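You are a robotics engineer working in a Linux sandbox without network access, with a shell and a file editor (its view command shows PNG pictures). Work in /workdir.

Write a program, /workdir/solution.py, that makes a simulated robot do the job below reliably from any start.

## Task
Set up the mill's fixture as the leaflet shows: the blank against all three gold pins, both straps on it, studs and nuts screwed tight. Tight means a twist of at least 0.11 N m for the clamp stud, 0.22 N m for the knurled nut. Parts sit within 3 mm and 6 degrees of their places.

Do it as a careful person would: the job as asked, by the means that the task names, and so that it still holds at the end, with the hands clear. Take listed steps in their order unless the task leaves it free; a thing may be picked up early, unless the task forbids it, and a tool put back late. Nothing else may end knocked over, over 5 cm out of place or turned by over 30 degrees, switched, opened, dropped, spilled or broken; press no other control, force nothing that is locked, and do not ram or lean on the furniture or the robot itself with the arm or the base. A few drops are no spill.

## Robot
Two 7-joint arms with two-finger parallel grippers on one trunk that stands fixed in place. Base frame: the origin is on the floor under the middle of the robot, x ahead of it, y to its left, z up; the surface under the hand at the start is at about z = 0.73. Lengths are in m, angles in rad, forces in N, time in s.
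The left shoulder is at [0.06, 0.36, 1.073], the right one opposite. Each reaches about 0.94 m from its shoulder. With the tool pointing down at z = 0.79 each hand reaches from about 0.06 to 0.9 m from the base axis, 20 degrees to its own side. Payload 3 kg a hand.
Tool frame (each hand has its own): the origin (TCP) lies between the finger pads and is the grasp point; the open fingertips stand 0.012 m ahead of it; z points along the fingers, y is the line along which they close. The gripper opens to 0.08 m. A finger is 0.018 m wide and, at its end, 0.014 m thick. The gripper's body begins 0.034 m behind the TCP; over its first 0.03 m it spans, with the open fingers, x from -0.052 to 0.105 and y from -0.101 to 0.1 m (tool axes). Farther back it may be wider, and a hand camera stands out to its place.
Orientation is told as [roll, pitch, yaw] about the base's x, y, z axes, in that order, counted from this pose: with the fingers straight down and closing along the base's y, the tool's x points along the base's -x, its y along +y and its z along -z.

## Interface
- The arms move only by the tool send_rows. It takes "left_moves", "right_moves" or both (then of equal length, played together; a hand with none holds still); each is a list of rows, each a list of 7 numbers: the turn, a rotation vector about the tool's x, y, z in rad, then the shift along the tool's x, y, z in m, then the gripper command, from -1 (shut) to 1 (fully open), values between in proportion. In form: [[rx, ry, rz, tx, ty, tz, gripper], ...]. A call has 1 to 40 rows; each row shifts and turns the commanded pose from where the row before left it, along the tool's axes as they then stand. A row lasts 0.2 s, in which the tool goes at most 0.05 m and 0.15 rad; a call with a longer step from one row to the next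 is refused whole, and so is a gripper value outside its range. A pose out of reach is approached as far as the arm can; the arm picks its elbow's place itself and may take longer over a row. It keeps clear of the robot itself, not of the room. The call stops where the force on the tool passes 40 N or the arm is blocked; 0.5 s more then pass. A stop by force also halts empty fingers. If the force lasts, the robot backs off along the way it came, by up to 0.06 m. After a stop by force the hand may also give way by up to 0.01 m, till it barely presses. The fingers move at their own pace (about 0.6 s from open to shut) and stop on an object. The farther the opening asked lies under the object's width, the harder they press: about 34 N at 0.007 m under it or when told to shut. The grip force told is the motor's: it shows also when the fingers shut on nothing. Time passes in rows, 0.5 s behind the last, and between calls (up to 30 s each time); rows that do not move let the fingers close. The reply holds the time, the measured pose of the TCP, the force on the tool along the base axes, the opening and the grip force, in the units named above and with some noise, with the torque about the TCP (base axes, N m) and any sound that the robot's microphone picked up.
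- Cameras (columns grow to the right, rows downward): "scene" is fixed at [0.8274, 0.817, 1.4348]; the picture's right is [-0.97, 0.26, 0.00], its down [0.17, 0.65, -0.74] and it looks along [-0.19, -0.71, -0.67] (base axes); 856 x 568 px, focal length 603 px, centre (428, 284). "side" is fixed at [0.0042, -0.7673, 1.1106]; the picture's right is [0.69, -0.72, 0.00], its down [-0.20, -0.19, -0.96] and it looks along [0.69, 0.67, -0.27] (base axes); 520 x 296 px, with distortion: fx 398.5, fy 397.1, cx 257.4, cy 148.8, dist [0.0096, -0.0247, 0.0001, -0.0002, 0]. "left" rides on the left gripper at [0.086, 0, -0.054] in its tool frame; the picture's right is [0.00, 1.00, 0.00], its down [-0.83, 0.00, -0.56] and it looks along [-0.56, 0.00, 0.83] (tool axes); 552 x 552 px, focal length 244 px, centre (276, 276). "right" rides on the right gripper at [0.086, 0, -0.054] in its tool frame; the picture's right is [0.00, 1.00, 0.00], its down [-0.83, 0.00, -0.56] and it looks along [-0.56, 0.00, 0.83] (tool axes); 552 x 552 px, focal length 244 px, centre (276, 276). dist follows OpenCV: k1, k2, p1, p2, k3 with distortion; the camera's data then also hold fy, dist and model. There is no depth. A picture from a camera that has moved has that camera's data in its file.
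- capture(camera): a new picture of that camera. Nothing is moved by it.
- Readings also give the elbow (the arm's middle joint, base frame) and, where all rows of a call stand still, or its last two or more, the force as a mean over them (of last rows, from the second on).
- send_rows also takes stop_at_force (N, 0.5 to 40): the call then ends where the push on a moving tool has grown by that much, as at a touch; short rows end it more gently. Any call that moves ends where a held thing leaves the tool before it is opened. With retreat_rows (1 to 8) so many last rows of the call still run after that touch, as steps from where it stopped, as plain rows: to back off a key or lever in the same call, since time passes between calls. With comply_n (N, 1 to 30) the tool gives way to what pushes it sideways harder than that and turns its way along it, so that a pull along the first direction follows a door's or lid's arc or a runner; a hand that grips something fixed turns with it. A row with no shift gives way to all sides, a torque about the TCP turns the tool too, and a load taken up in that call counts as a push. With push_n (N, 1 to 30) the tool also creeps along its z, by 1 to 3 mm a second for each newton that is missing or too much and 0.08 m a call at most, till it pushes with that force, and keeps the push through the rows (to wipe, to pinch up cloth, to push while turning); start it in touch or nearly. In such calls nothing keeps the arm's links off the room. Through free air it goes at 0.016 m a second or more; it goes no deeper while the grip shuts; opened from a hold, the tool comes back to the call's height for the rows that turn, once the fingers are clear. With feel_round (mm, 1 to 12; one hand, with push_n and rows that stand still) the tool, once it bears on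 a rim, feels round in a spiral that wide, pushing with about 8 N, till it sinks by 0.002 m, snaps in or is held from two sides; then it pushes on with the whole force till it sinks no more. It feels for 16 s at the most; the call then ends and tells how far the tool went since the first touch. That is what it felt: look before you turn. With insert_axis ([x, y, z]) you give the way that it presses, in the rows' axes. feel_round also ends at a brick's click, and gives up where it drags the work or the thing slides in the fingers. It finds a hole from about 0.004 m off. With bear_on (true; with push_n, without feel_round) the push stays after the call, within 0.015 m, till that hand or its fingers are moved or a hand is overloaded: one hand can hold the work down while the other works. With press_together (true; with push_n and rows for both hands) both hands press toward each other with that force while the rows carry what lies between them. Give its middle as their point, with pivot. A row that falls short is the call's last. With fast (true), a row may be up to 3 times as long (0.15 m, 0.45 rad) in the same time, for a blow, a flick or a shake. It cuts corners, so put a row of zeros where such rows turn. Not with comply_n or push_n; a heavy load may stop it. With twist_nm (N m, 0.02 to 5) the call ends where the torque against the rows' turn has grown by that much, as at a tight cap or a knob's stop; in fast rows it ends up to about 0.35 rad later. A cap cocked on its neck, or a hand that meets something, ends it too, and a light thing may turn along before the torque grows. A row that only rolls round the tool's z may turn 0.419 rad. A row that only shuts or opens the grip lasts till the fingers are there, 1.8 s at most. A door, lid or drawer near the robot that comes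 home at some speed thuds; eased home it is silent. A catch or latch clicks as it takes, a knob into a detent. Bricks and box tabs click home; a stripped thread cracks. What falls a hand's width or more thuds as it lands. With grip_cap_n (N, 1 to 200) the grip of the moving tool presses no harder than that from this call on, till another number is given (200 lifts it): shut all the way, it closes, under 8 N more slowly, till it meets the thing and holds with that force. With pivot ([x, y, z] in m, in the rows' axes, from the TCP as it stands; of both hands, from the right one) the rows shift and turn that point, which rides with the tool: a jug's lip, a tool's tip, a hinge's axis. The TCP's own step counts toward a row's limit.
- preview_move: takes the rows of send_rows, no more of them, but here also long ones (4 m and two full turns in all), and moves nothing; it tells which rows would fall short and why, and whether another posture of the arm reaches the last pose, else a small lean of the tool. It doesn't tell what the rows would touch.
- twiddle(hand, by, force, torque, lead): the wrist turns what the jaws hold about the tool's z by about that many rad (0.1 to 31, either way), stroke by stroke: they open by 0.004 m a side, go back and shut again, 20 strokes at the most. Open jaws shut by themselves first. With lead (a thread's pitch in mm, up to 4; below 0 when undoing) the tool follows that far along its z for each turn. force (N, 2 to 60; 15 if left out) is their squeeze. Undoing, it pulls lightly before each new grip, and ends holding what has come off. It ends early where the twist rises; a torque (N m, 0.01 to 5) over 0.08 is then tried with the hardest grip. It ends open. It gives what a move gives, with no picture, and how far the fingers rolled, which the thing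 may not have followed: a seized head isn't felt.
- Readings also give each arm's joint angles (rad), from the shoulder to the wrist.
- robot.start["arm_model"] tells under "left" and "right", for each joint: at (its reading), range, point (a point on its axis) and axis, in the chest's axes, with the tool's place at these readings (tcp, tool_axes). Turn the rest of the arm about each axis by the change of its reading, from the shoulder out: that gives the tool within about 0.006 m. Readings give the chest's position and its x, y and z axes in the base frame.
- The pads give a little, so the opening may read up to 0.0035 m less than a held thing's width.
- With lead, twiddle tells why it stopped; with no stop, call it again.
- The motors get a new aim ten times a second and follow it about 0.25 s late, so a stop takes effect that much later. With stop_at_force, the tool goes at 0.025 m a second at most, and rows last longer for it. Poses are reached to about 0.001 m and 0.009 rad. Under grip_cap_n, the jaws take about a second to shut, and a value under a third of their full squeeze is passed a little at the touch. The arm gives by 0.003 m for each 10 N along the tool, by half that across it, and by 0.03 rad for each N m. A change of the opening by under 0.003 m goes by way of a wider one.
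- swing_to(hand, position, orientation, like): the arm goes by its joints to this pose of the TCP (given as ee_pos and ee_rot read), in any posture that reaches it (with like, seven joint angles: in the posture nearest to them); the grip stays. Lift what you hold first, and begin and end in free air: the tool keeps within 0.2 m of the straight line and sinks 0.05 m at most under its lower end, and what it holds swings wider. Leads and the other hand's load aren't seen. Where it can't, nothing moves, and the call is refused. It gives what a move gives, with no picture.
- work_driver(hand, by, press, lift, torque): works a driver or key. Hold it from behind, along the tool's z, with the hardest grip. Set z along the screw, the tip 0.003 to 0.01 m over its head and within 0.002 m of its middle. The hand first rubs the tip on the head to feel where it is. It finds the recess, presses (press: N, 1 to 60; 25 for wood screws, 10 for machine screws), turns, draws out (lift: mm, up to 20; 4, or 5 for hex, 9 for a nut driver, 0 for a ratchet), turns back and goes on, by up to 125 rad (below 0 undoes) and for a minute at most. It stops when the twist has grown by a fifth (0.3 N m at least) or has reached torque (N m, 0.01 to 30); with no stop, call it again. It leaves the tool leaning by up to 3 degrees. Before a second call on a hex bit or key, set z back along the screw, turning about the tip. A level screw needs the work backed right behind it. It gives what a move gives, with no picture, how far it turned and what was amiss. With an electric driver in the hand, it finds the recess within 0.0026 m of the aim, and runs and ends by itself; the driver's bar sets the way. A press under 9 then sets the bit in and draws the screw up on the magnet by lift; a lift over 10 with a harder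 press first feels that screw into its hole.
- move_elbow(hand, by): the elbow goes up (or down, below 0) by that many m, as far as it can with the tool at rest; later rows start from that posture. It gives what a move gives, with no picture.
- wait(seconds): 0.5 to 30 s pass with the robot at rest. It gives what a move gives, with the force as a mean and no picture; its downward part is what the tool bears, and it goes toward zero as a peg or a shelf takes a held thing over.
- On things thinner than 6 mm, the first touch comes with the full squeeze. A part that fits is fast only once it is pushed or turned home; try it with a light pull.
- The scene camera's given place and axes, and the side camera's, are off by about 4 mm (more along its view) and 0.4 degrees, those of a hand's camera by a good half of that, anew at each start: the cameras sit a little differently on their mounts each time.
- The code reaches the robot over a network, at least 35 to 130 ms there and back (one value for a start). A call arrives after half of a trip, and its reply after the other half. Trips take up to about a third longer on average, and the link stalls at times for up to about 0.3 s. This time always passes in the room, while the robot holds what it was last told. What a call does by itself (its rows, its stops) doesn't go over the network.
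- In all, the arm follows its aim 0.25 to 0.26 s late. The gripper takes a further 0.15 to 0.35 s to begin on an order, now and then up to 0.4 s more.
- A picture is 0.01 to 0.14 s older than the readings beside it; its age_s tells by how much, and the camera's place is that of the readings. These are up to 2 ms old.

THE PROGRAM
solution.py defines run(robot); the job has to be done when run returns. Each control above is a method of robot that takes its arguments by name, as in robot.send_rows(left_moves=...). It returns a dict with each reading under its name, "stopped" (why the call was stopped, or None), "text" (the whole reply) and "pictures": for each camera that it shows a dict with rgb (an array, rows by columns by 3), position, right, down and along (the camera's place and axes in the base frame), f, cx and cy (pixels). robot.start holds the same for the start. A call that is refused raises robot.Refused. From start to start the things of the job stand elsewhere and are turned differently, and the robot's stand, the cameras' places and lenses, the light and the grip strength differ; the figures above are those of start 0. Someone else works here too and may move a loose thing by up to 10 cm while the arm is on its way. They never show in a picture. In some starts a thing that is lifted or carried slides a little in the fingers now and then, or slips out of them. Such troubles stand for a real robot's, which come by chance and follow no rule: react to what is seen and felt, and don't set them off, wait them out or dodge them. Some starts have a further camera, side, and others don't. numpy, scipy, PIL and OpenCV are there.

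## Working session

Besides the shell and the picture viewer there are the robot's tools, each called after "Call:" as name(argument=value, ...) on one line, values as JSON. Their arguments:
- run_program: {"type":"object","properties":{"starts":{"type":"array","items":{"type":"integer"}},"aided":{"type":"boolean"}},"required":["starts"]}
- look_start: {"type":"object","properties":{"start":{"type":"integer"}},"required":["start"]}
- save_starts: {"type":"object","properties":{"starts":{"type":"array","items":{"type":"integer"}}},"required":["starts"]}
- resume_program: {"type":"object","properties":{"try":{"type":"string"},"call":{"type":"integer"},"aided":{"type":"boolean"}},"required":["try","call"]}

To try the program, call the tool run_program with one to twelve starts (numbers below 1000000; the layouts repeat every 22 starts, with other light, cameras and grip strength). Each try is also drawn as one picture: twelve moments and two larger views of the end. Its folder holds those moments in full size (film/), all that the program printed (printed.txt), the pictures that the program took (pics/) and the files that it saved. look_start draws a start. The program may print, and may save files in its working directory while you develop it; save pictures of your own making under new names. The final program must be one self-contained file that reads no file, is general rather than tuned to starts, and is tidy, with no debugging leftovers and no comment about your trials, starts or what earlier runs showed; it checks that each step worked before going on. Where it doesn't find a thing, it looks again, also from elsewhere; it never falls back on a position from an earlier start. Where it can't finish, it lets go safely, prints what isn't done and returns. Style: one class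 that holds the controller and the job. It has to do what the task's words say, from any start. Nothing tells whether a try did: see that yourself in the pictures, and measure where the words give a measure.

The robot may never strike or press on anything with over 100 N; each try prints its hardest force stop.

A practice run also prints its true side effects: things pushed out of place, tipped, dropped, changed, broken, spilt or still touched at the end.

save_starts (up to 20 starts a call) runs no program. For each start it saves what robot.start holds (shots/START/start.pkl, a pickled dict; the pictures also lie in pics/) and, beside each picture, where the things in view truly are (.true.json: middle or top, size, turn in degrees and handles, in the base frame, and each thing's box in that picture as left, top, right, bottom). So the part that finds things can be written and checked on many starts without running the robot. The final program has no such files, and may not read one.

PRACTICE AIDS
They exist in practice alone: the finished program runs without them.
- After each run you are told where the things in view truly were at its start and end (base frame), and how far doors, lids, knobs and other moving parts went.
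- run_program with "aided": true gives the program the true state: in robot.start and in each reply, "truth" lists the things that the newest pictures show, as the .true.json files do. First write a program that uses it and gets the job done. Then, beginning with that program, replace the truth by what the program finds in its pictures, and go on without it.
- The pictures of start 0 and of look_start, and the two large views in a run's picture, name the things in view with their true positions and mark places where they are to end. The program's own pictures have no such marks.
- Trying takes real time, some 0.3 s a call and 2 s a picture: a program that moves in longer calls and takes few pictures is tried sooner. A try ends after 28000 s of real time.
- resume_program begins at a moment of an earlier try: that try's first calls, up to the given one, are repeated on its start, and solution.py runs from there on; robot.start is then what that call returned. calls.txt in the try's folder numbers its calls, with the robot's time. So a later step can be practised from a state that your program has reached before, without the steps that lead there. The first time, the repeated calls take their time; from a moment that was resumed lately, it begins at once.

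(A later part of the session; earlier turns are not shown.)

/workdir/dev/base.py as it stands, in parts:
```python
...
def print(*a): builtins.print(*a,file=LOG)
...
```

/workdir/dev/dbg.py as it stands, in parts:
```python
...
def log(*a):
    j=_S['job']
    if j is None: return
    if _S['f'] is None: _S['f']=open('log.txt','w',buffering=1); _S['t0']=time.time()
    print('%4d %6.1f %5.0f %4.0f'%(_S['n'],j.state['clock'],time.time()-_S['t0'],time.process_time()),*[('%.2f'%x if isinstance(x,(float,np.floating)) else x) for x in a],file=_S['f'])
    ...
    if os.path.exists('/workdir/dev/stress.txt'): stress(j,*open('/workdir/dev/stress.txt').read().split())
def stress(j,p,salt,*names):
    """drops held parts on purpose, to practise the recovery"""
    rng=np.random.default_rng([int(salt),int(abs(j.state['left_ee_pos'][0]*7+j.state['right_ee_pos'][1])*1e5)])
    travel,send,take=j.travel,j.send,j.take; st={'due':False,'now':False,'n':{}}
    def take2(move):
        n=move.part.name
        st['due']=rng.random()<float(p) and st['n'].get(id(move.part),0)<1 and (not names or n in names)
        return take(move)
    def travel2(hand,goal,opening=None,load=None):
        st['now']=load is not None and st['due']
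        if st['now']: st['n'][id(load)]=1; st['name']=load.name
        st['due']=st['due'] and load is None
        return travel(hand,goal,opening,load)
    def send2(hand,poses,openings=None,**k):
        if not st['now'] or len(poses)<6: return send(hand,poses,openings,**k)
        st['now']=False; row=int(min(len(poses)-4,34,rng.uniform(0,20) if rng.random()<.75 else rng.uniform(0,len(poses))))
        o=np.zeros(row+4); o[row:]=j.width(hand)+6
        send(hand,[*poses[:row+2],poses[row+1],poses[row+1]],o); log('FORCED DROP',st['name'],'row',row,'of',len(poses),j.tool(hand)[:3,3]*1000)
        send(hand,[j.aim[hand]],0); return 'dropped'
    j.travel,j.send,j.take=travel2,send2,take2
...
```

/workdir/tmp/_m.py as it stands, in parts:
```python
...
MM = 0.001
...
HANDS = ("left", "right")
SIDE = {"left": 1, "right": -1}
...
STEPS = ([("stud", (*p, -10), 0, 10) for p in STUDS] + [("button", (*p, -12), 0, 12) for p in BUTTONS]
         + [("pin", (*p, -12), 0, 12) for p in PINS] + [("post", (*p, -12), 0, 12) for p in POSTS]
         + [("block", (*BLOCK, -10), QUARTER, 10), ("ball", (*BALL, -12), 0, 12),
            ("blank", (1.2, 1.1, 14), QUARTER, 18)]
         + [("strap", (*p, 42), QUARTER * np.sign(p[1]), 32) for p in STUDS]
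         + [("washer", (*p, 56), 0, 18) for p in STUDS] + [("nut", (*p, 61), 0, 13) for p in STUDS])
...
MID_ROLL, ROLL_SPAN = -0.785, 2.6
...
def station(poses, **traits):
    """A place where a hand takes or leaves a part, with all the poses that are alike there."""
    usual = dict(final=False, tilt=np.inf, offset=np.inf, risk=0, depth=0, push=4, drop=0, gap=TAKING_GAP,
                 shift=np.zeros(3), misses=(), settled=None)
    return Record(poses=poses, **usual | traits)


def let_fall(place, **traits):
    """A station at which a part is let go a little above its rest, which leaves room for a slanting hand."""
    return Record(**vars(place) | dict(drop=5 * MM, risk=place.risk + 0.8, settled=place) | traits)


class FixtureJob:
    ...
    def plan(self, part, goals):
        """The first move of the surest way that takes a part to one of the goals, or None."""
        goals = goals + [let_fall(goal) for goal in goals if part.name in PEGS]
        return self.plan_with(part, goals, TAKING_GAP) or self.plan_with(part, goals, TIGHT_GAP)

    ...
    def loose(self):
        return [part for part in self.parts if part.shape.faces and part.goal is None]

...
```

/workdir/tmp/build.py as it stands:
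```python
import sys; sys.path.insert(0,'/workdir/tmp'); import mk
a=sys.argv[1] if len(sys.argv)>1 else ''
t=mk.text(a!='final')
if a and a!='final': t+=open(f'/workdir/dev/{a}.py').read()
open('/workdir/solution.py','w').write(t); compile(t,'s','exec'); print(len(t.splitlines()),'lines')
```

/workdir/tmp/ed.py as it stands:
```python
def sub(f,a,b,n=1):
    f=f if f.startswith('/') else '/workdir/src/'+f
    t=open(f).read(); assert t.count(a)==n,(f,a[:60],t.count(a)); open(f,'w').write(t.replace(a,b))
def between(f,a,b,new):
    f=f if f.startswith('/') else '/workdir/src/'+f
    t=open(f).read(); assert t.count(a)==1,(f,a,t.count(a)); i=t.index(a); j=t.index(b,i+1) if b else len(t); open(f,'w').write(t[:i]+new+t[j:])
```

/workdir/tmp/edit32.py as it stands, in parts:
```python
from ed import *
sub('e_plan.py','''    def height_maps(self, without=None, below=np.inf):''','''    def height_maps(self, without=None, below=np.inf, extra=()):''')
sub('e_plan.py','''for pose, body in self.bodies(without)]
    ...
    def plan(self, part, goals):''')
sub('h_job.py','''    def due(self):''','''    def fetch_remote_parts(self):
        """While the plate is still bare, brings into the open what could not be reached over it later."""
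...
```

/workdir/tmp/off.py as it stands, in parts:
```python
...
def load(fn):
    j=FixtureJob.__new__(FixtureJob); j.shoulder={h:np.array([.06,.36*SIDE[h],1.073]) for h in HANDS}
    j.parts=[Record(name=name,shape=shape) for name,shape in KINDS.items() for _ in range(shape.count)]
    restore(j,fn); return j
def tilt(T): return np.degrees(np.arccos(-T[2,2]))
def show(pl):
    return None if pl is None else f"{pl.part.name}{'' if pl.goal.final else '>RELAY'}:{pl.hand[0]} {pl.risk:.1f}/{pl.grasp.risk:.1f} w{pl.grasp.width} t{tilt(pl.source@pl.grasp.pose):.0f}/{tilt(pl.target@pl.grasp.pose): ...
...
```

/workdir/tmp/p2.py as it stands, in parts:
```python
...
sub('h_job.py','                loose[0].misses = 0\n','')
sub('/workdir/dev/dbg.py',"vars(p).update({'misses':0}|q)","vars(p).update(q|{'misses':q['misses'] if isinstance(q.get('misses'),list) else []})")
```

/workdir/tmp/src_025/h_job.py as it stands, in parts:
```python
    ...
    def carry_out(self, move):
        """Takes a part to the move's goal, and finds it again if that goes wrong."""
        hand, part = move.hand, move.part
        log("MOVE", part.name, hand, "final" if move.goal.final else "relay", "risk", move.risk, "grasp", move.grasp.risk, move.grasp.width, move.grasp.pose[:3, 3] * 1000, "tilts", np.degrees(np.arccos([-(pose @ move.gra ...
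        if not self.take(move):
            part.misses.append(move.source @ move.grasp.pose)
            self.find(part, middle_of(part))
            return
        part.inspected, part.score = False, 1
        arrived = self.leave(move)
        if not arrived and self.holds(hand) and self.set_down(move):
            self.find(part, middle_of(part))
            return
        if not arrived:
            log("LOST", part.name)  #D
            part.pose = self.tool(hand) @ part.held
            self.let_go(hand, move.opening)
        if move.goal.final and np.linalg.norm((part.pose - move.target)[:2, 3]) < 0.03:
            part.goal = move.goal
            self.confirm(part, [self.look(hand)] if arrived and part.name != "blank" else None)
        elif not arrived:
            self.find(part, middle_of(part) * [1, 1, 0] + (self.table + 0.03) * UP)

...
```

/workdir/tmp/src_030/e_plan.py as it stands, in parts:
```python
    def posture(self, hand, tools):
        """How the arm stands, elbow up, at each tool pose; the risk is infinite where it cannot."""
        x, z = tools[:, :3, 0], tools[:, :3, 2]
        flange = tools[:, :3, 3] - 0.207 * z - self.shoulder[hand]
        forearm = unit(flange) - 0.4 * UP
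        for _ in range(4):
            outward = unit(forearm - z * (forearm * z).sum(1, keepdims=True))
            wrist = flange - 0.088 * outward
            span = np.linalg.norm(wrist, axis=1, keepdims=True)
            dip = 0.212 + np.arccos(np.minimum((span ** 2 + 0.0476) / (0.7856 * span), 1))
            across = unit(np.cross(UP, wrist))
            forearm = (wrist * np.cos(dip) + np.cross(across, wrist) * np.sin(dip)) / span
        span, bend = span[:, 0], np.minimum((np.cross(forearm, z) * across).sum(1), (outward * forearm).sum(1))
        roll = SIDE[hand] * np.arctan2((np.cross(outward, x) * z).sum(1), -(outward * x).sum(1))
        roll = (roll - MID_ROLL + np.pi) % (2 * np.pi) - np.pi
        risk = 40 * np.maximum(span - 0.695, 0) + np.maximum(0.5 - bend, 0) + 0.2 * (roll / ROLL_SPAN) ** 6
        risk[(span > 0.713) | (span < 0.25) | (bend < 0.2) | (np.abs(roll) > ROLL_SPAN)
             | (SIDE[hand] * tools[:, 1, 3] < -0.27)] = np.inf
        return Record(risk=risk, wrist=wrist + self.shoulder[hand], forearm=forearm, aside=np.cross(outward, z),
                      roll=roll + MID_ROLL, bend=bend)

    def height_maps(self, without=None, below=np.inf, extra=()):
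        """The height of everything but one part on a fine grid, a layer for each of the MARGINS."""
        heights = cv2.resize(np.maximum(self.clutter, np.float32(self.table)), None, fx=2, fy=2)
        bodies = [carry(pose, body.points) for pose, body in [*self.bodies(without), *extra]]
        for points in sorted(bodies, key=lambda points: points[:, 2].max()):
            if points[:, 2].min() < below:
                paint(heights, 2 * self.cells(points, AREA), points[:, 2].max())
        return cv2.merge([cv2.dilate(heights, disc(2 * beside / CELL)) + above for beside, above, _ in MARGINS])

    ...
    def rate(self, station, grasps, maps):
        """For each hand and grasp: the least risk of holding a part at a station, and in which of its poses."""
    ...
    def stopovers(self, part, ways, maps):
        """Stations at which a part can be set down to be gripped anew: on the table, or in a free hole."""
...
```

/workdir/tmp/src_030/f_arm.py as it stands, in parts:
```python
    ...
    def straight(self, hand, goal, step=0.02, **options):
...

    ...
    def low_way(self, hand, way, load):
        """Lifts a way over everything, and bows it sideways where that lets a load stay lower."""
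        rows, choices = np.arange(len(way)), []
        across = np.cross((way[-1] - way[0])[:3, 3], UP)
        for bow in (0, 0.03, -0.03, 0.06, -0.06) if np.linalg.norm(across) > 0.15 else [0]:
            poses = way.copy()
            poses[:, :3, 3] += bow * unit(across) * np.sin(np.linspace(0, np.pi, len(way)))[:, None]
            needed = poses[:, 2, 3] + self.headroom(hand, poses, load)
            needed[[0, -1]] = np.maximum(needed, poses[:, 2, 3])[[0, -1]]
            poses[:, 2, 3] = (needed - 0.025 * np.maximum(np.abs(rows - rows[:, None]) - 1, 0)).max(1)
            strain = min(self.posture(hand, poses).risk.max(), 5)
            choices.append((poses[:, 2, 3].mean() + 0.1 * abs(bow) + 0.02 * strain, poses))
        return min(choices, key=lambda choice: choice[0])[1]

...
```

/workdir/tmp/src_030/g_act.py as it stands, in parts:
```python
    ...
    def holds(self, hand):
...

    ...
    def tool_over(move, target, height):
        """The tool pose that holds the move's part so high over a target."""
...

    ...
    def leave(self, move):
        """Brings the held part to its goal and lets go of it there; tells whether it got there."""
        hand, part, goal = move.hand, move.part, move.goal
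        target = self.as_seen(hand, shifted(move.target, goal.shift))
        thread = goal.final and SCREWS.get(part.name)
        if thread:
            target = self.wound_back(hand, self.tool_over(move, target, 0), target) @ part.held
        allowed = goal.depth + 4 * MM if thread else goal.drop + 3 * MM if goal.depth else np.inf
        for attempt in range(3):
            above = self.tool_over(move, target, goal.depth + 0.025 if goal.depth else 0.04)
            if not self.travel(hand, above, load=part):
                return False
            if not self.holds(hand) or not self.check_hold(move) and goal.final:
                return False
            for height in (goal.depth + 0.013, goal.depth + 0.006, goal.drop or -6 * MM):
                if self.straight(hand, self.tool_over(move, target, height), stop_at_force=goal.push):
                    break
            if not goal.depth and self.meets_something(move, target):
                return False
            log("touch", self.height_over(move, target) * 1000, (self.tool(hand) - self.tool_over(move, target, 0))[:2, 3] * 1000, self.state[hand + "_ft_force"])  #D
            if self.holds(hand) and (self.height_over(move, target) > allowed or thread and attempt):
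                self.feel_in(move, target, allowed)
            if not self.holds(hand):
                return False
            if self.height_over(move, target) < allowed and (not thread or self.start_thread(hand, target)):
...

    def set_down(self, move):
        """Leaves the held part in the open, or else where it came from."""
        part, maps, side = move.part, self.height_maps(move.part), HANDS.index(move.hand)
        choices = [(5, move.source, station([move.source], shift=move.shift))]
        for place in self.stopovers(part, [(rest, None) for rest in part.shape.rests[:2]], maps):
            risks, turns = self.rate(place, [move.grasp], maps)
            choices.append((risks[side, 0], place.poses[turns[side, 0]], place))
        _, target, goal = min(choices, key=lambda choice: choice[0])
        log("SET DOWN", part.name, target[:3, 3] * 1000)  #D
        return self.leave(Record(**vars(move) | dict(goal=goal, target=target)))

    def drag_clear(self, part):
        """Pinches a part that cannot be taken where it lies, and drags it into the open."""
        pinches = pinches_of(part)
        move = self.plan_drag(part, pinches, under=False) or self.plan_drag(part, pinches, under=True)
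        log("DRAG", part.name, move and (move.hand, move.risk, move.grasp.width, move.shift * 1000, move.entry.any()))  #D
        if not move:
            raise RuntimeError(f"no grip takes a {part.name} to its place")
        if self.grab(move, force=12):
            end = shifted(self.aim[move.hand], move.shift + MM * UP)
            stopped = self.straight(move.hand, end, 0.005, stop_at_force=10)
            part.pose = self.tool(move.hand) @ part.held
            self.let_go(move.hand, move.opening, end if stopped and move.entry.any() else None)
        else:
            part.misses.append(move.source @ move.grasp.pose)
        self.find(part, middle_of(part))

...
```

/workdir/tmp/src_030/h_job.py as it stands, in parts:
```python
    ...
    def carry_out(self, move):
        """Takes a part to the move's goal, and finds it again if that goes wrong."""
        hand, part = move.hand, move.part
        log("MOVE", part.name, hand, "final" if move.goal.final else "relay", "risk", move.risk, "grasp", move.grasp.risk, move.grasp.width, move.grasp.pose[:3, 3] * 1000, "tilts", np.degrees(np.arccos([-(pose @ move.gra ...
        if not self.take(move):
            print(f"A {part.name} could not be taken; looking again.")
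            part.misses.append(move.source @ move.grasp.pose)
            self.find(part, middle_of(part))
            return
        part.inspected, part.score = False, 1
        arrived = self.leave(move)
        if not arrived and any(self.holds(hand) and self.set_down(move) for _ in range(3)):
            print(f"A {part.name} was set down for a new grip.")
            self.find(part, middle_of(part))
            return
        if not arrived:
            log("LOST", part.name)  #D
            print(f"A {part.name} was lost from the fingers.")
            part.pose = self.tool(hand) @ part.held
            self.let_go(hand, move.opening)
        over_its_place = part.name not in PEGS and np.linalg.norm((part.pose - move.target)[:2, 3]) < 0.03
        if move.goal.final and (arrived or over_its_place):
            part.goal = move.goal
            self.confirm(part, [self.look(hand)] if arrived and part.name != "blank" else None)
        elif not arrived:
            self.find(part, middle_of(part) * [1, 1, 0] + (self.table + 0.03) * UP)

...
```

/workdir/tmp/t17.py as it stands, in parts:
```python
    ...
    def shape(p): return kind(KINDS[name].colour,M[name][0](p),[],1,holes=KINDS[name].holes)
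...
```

```bash
cd /workdir; grep -n "stopped" src/*.py | grep -v "#D" | cut -c1-170; diff -rq src tmp/src_030; cat src/c_cal.py | sed -n 1,30p
```

```text
src/f_arm.py:14:        if aimed is None or reply["stopped"]:
src/f_arm.py:26:        """Takes the tool through poses, a row for each; tells why it stopped early, if it did."""
src/f_arm.py:35:            if reply["stopped"] or np.abs(self.aim[hand] - chain[-1]).max() > 0.025:
src/f_arm.py:38:        return self.state["stopped"]
src/f_arm.py:105:        stopped = self.send(hand, [*line(start, way[0], 0.03), *way, way[-1], *line(way[-1], goal, 0.02), goal])
src/f_arm.py:108:        return not stopped and np.abs(self.tool(hand) - goal).max() < 0.03
src/g_act.py:192:        """Whether the hand and its part have stopped well short of the ground; the spot is then noted as taken."""
src/g_act.py:235:            stopped = self.straight(move.hand, end, 0.005, stop_at_force=10)
src/g_act.py:237:            self.let_go(move.hand, move.opening, end if stopped and move.entry.any() else None)
src/g_act.py:256:        stopped = self.straight(hand, shifted(self.aim[hand], 8 * MM * UP), 2 * MM, stop_at_force=8)
src/g_act.py:258:        return (stopped or self.state[f"{hand}_ft_force"][2] < -5) and self.holds(hand)
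src/g_act.py:278:            stopped = self.send(hand, stroke, twist_nm=0.09)
src/g_act.py:281:            if stopped and height < LEAD:
src/g_act.py:296:            if "torque" in (self.state["stopped"] or ""):
Files src/b2_grasp.py and tmp/src_030/b2_grasp.py differ


class FixtureJob:
    def __init__(self, robot):
        self.robot, self.state = robot, robot.start
        self.shoulder = {hand: np.add(robot.start["arm_model"][hand]["point"][0], robot.start["chest position"])
                         for hand in HANDS}
        self.aim = {hand: self.tool(hand) for hand in HANDS}
        self.doubt = {hand: np.ones(2) for hand in HANDS}
        self.opening = dict.fromkeys(HANDS, 80)
        self.mount = {hand: np.eye(4) for hand in HANDS}
        self.plate, self.gains = {}, {}
        self.table, self.fixture, self.active, self.carrying = TABLE_GUESS, None, None, None
        self.bench, self.covered, self.clutter = None, None, np.zeros(GRID, np.float32)
        self.first_views = []
        self.parts = [Record(name=name, shape=shape, pose=None, origin=None, score=0, goal=None, inspected=False,
                             misses=[]) for name, shape in KINDS.items() for _ in range(shape.count)]

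    # Cameras

    def make_view(self, hand, picture, width):
        view = Record(hand=hand, rgb=np.ascontiguousarray(picture["rgb"]), f=picture["f"], width=width,
                      centre=np.array([picture["cx"], picture["cy"]]) - 0.5,
                      told=frame(picture["position"],
                                 np.c_[picture["right"], picture["down"], picture["along"]]))
        self.aim_view(view)
        self.mask_hand(view)
        return view

    def aim_view(self, view):
```

```bash
cd /workdir/runs; python - <<'EOF'
import glob,re,numpy as np
H=[]
for f in sorted(glob.glob('02[3-9]_start*/log.txt')+glob.glob('031_start*/log.txt')):
    L=open(f).read().splitlines()
    for i,l in enumerate(L):
        if 'MOVE washer' in l and 'final' in l:
            seg=[]
            for x in L[i+1:i+40]:
                if 'MOVE' in x: break
                if ' touch ' in x or ' felt ' in x: seg.append(x[22:].split('[')[0].strip())
                if 'placed washer' in x: seg.append('placed z'+x.split('off')[1].split(']')[0].split()[-1])
                if 'SLID' in x or 'LOST' in x: seg.append('SLID' if 'SLID' in x else 'LOST')
            H.append((f.split('/')[0],l.split('tilts')[1].split(']')[0],seg))
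t=np.array([float(s[0].split()[1]) for _,_,s in H if s and s[0].startswith('touch')])
print(len(t),np.histogram(t,[-9,0,4,6,8,10,12,14,16,18,20,30]))
for h in H:
    if any('felt' in x for x in h[2]): print(h)
EOF
```

```text
121 (array([ 0,  0,  3, 94, 10,  0,  1,  5,  8,  0,  0]), array([-9,  0,  4,  6,  8, 10, 12, 14, 16, 18, 20, 30]))
('023_start25', ' [0. 0.', ['touch 16.45', 'felt 1.94', 'placed z0.43'])
('023_start43', ' [20.48  0.  ', ['touch 15.13', 'felt -0.97', 'placed z0.59'])
('025_start62', ' [0. 0.', ['touch 16.05', 'felt 0.34', 'placed z0.45'])
('026_start102', ' [0. 0.', ['touch 15.05', 'felt -1.45', 'placed z1.46'])
('026_start105', ' [0. 0.', ['touch 16.02', 'felt 1.42', 'placed z0.82'])
('026_start108', ' [30. 30.', ['touch 14.81', 'felt 2.20', 'placed z0.33'])
('027_start113', ' [0. 0.', ['touch 16.07', 'felt 0.17', 'placed z0.82'])
('027_start123', ' [0. 0.', ['touch 16.08', 'felt 1.68', 'placed z1.01'])
('029_start136', ' [0. 0.', ['touch 16.58', 'felt 3.07', 'placed z1.06'])
('029_start161', ' [0. 0.', ['touch 15.79', 'felt 1.09', 'placed z1.67'])
('031_start175', ' [0. 0.', ['touch 15.77', 'felt -0.33', 'placed z0.41'])
('031_start183', ' [10. 10.', ['touch 16.48', 'felt 3.87', 'placed z0.1'])
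('031_start205', ' [0.01 0.  ', ['touch 16.03', 'felt 2.63', 'placed z1.11'])
('031_start227', ' [10. 10.', ['touch 12.48', 'felt 11.58', 'SLID', 'LOST'])
```

```bash
cd /workdir/runs/031_start227; python - <<'EOF'
import cv2,numpy as np
ims=[cv2.resize(cv2.imread(f)[130:370,156:396],(560,560),interpolation=cv2.INTER_CUBIC) for f in ('0532_held_washer.png','0539_held_washer.png')]
cv2.imwrite('/workdir/tmp/a.png',np.hstack(ims))
EOF
awk '$1>=535 && $1<=538' log.txt | cut -c1-700
```

```text
 535 1115.8  1583   75    .. send_rows {'stop_at_force': 8} | stopped in row 1 (left hand): the force on the tool changed by as much as was asked; the commanded pose now lies on the row's line, as far along as the tool got
 535 1117.3  1583   75 touch 12.48 [ 0.64 -0.23] [-0.8, 0.3, 0.2]
 536 1117.3  1595   75    .. send_rows {'push_n': 8, 'feel_round': 3, 'insert_axis': [-0.1770615292930118, -0.008857678476296385, 0.98415992418734]} | the left tool went since the first touch: [0.0005, -0.0003, -0.0006] stopped in row 2 (left hand): it sank and bears again, or is held from two sides; the commanded pose is now the measured one
 536 1121.7  1595   75 felt 11.58 [ 0.74 -0.83] [-1.8, 1.0, -0.1]
 538 1125.2  1600   75   travel left [664.36 223.63 896.72] z [898] err [ 0.54 -0.33  0.28] [ 0.08 -0.18 -0.29] [ 0.55  0.5  -0.32  1.86 -0.    0.9  -0.96]
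```

View /workdir/tmp/a.png

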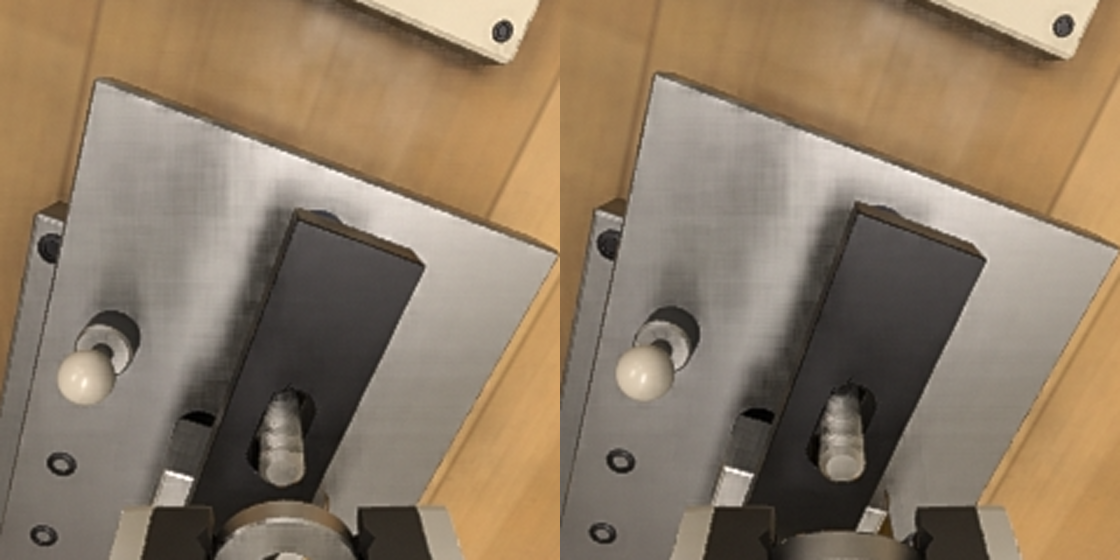

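```bash
cd /workdir/tmp; export OMP_NUM_THREADS=1 OPENBLAS_NUM_THREADS=1; cp -r ../src src_031; cat > edit34.py <<'EOF'
from ed import *
sub('f_arm.py','''        if aimed is None or reply["stopped"]:
''','''        if aimed is None or reply["stopped"] or "out of reach" in reply["text"]:
''')
sub('f_arm.py','strain = min(self.posture(hand, poses).risk.max(), 5)','strain = min(self.posture(hand, poses).strain.max(), 5)')
between('e_plan.py','        risk = 40 * np.maximum(span - 0.695','    def height_maps','''        strain = 40 * np.maximum(span - 0.695, 0) + np.maximum(0.5 - bend, 0)
        strain[(span > 0.713) | (span < 0.25) | (bend < 0.2) | (SIDE[hand] * tools[:, 1, 3] < -0.27)] = np.inf
        risk = np.where(np.abs(roll) > ROLL_SPAN, np.inf, strain + 0.2 * (roll / ROLL_SPAN) ** 6)
        return Record(risk=risk, strain=strain, wrist=wrist + self.shoulder[hand], forearm=forearm,
                      aside=np.cross(outward, z), roll=roll + MID_ROLL, bend=bend)

''')
between('g_act.py','    def set_down(self, move):','    def drag_clear','''    def set_down(self, move):
        """Leaves the held part in the open, or else where it came from, trying up to three places."""
        part, maps, side = move.part, self.height_maps(move.part), HANDS.index(move.hand)
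        places = self.stopovers(part, [(rest, None) for rest in part.shape.rests[:2]], maps)
        places += [let_fall(place, drop=drop, risk=place.risk + drop / (6 * MM))
                   for place in places for drop in (5 * MM, 13 * MM) if not place.depth]
        hold = Record(**vars(move.grasp) | dict(pose=np.linalg.inv(part.held)))
        choices = [(6, move.source, station([move.source], shift=move.shift))]
        for place in places:
            risks, turns = self.rate(place, [hold], maps)
            if risks[side, 0] < np.inf:
                choices.append((risks[side, 0], place.poses[turns[side, 0]], place))
        for _ in range(3):
            if not choices or not self.holds(move.hand):
                break
            _, target, goal = min(choices, key=lambda choice: choice[0])
            log("SET DOWN", part.name, target[:3, 3] * 1000, _, goal.drop, goal.depth)  #D
            if self.leave(Record(**vars(move) | dict(goal=goal, target=target))):
                return True
            choices = [choice for choice in choices if np.linalg.norm((choice[1] - target)[:2, 3]) > 0.04]
        return False

''')
sub('h_job.py','if not arrived and any(self.holds(hand) and self.set_down(move) for _ in range(3)):','if not arrived and self.holds(hand) and self.set_down(move):')
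sub('g_act.py','''                if self.straight(hand, self.tool_over(move, target, height), stop_at_force=goal.push):
''','''                if height >= (goal.drop or height) and self.straight(hand, self.tool_over(move, target, height), stop_at_force=goal.push):
''')
EOF
python edit34.py; grep -n "for height in" -A3 ../src/g_act.py
```

```text
160:            for height in (goal.depth + 0.013, goal.depth + 0.006, goal.drop or -6 * MM):
161-                if height >= (goal.drop or height) and self.straight(hand, self.tool_over(move, target, height), stop_at_force=goal.push):
162-                    break
163-            if not goal.depth and self.meets_something(move, target):
--
344:                    for height in (0, 0.5 * part.goal.depth, part.goal.depth)]
345-        scores = [self.edge_match(views, shape, pose)[0] - 0.05 * (pose is not fits[0]) for pose in fits]
346-        seen = fits[np.argmax(scores)]
347-        keep_view("placed_" + part.name, views[-1], name_=part.name, prior=place, pose=seen)  #D
```

```bash
cd /workdir/tmp; export OMP_NUM_THREADS=1 OPENBLAS_NUM_THREADS=1; python - <<'EOF'
from ed import *
between('g_act.py','            for height in (goal.depth + 0.013','            if not goal.depth and self.meets','''            for height in np.maximum([goal.depth + 0.013, goal.depth + 0.006, -1], goal.drop or -6 * MM):
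                if self.straight(hand, self.tool_over(move, target, height), stop_at_force=goal.push):
                    break
''')
sub('g_act.py','''            for height in np.maximum([goal.depth + 0.013, goal.depth + 0.006, -1], goal.drop or -6 * MM):
                if self.straight(hand, self.tool_over(move, target, height), stop_at_force=goal.push):
''','''            for height in (goal.depth + 0.013, goal.depth + 0.006, lowest):
                if self.straight(hand, self.tool_over(move, target, max(height, lowest)), stop_at_force=goal.push):
''')
sub('g_act.py','''        allowed = goal.depth + 4 * MM if thread''','''        lowest = goal.drop or -6 * MM
        allowed = goal.depth + 4 * MM if thread''')
EOF
cat > t83.py <<'EOF'
from off import *
j=load('/workdir/runs/031_start227/0521_cp.z')
part=[p for p in j.loose() if p.name=='washer'][0]
goals=[j.goal(*s) for s in STEPS if s[0]=='washer']
move=j.plan(part,goals[:1]); print(show(move))
d=pickle.load(open('/workdir/runs/031_start227/0539_held_washer.pkl','rb'))
j.holds=lambda h:True
def leave(m):
    t=j.tool_over(m,m.target,m.goal.drop); print('  ',m.target[:3,3]*1000,m.goal.drop,'tilt',tilt(t),'risk',j.posture(m.hand,t[None]).risk); return False
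j.leave=leave
for held in (np.linalg.inv(move.grasp.pose),np.linalg.solve(d['tool'],d['pose'])):
    part.held=held; t=time.time(); j.set_down(move); print(time.time()-t)
EOF
python t83.py; sed -n 140,182p ../src/g_act.py | cut -c1-150
```

```text
washer:l 0.7/0.3 w26 t10/10
   [ 612.5  -100.    730.65] 0.013000000000000001 tilt 10.00000000000005 risk [0.]
   [ 557.5  -160.    730.65] 0.013000000000000001 tilt 10.000000000000123 risk [0.]
   [535.   -80.   730.65] 0.013000000000000001 tilt 10.000000000000123 risk [0.]
0.09311938285827637
   [ 557.5  -160.    730.65] 0.005 tilt 7.8569852647649965 risk [0.]
   [535.   -80.   730.65] 0.005 tilt 7.8569852647649965 risk [0.01]
   [ 612.5  -100.    730.65] 0.005 tilt 7.8569852647649965 risk [0.07]
0.09190845489501953
        """The tool pose that holds the move's part so high over a target."""
        return shifted(target, height * UP) @ np.linalg.inv(move.part.held)

    def height_over(self, move, target):
        return (self.tool(move.hand) @ move.part.held - target)[2, 3]

    def leave(self, move):
        """Brings the held part to its goal and lets go of it there; tells whether it got there."""
        hand, part, goal = move.hand, move.part, move.goal
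        target = self.as_seen(hand, shifted(move.target, goal.shift))
        thread = goal.final and SCREWS.get(part.name)
        if thread:
            target = self.wound_back(hand, self.tool_over(move, target, 0), target) @ part.held
        lowest = goal.drop or -6 * MM
        allowed = goal.depth + 4 * MM if thread else goal.drop + 3 * MM if goal.depth else np.inf
        for attempt in range(3):
            above = self.tool_over(move, target, goal.depth + 0.025 if goal.depth else 0.04)
            if not self.travel(hand, above, load=part):
                return False
            if not self.holds(hand) or not self.check_hold(move) and goal.final:
                return False
            for height in (goal.depth + 0.013, goal.depth + 0.006, lowest):
                if self.straight(hand, self.tool_over(move, target, max(height, lowest)), stop_at_force=goal.push):
                    break
            if not goal.depth and self.meets_something(move, target):
                return False
            log("touch", self.height_over(move, target) * 1000, (self.tool(hand) - self.tool_over(move, target, 0))[:2, 3] * 1000, self.state[hand + "
            if self.holds(hand) and (self.height_over(move, target) > allowed or thread and attempt):
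                self.feel_in(move, target, allowed)
            if not self.holds(hand):
                return False
            if self.height_over(move, target) < allowed and (not thread or self.start_thread(hand, target)):
                break
            self.rise(hand, goal.depth + 0.02 - self.height_over(move, target), stop_at_force=15)
        else:
            return False
        too_low = goal.drop - 2 * MM - self.height_over(move, target)
        if goal.drop and too_low > 0:
            self.rise(hand, too_low)
        self.seat(move, target)
        return True

    def feel_in(self, move, target, allowed):
```

```bash
cd /workdir; python - <<'EOF'
t=open('dev/dbg.py').read()
t=t.replace("""def stress(j,p,salt,*names):
""","""def stress_hold(j,p):
    '''takes a firm hold for a shifted one now and then, to practise the setting down'''
    rng=np.random.default_rng(int(abs(j.state['left_ee_pos'][0]*7+j.state['right_ee_pos'][1])*1e5)); check=j.check_hold; done=set()
    def check2(move):
        firm=check(move)
        if move.goal.final and id(move.part) not in done:
            done.add(id(move.part))
            if rng.random()<(1 if move.part.name=='washer' else p): log('FORCED SHIFT',move.part.name); return False
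        return firm
    j.check_hold=check2
def stress(j,p,salt,*names):
    if salt=='hold': return stress_hold(j,float(p))
""")
open('dev/dbg.py','w').write(t)
EOF
echo "0.25 hold" > dev/stress.txt; python tmp/build.py
```

```text
1922 lines
```

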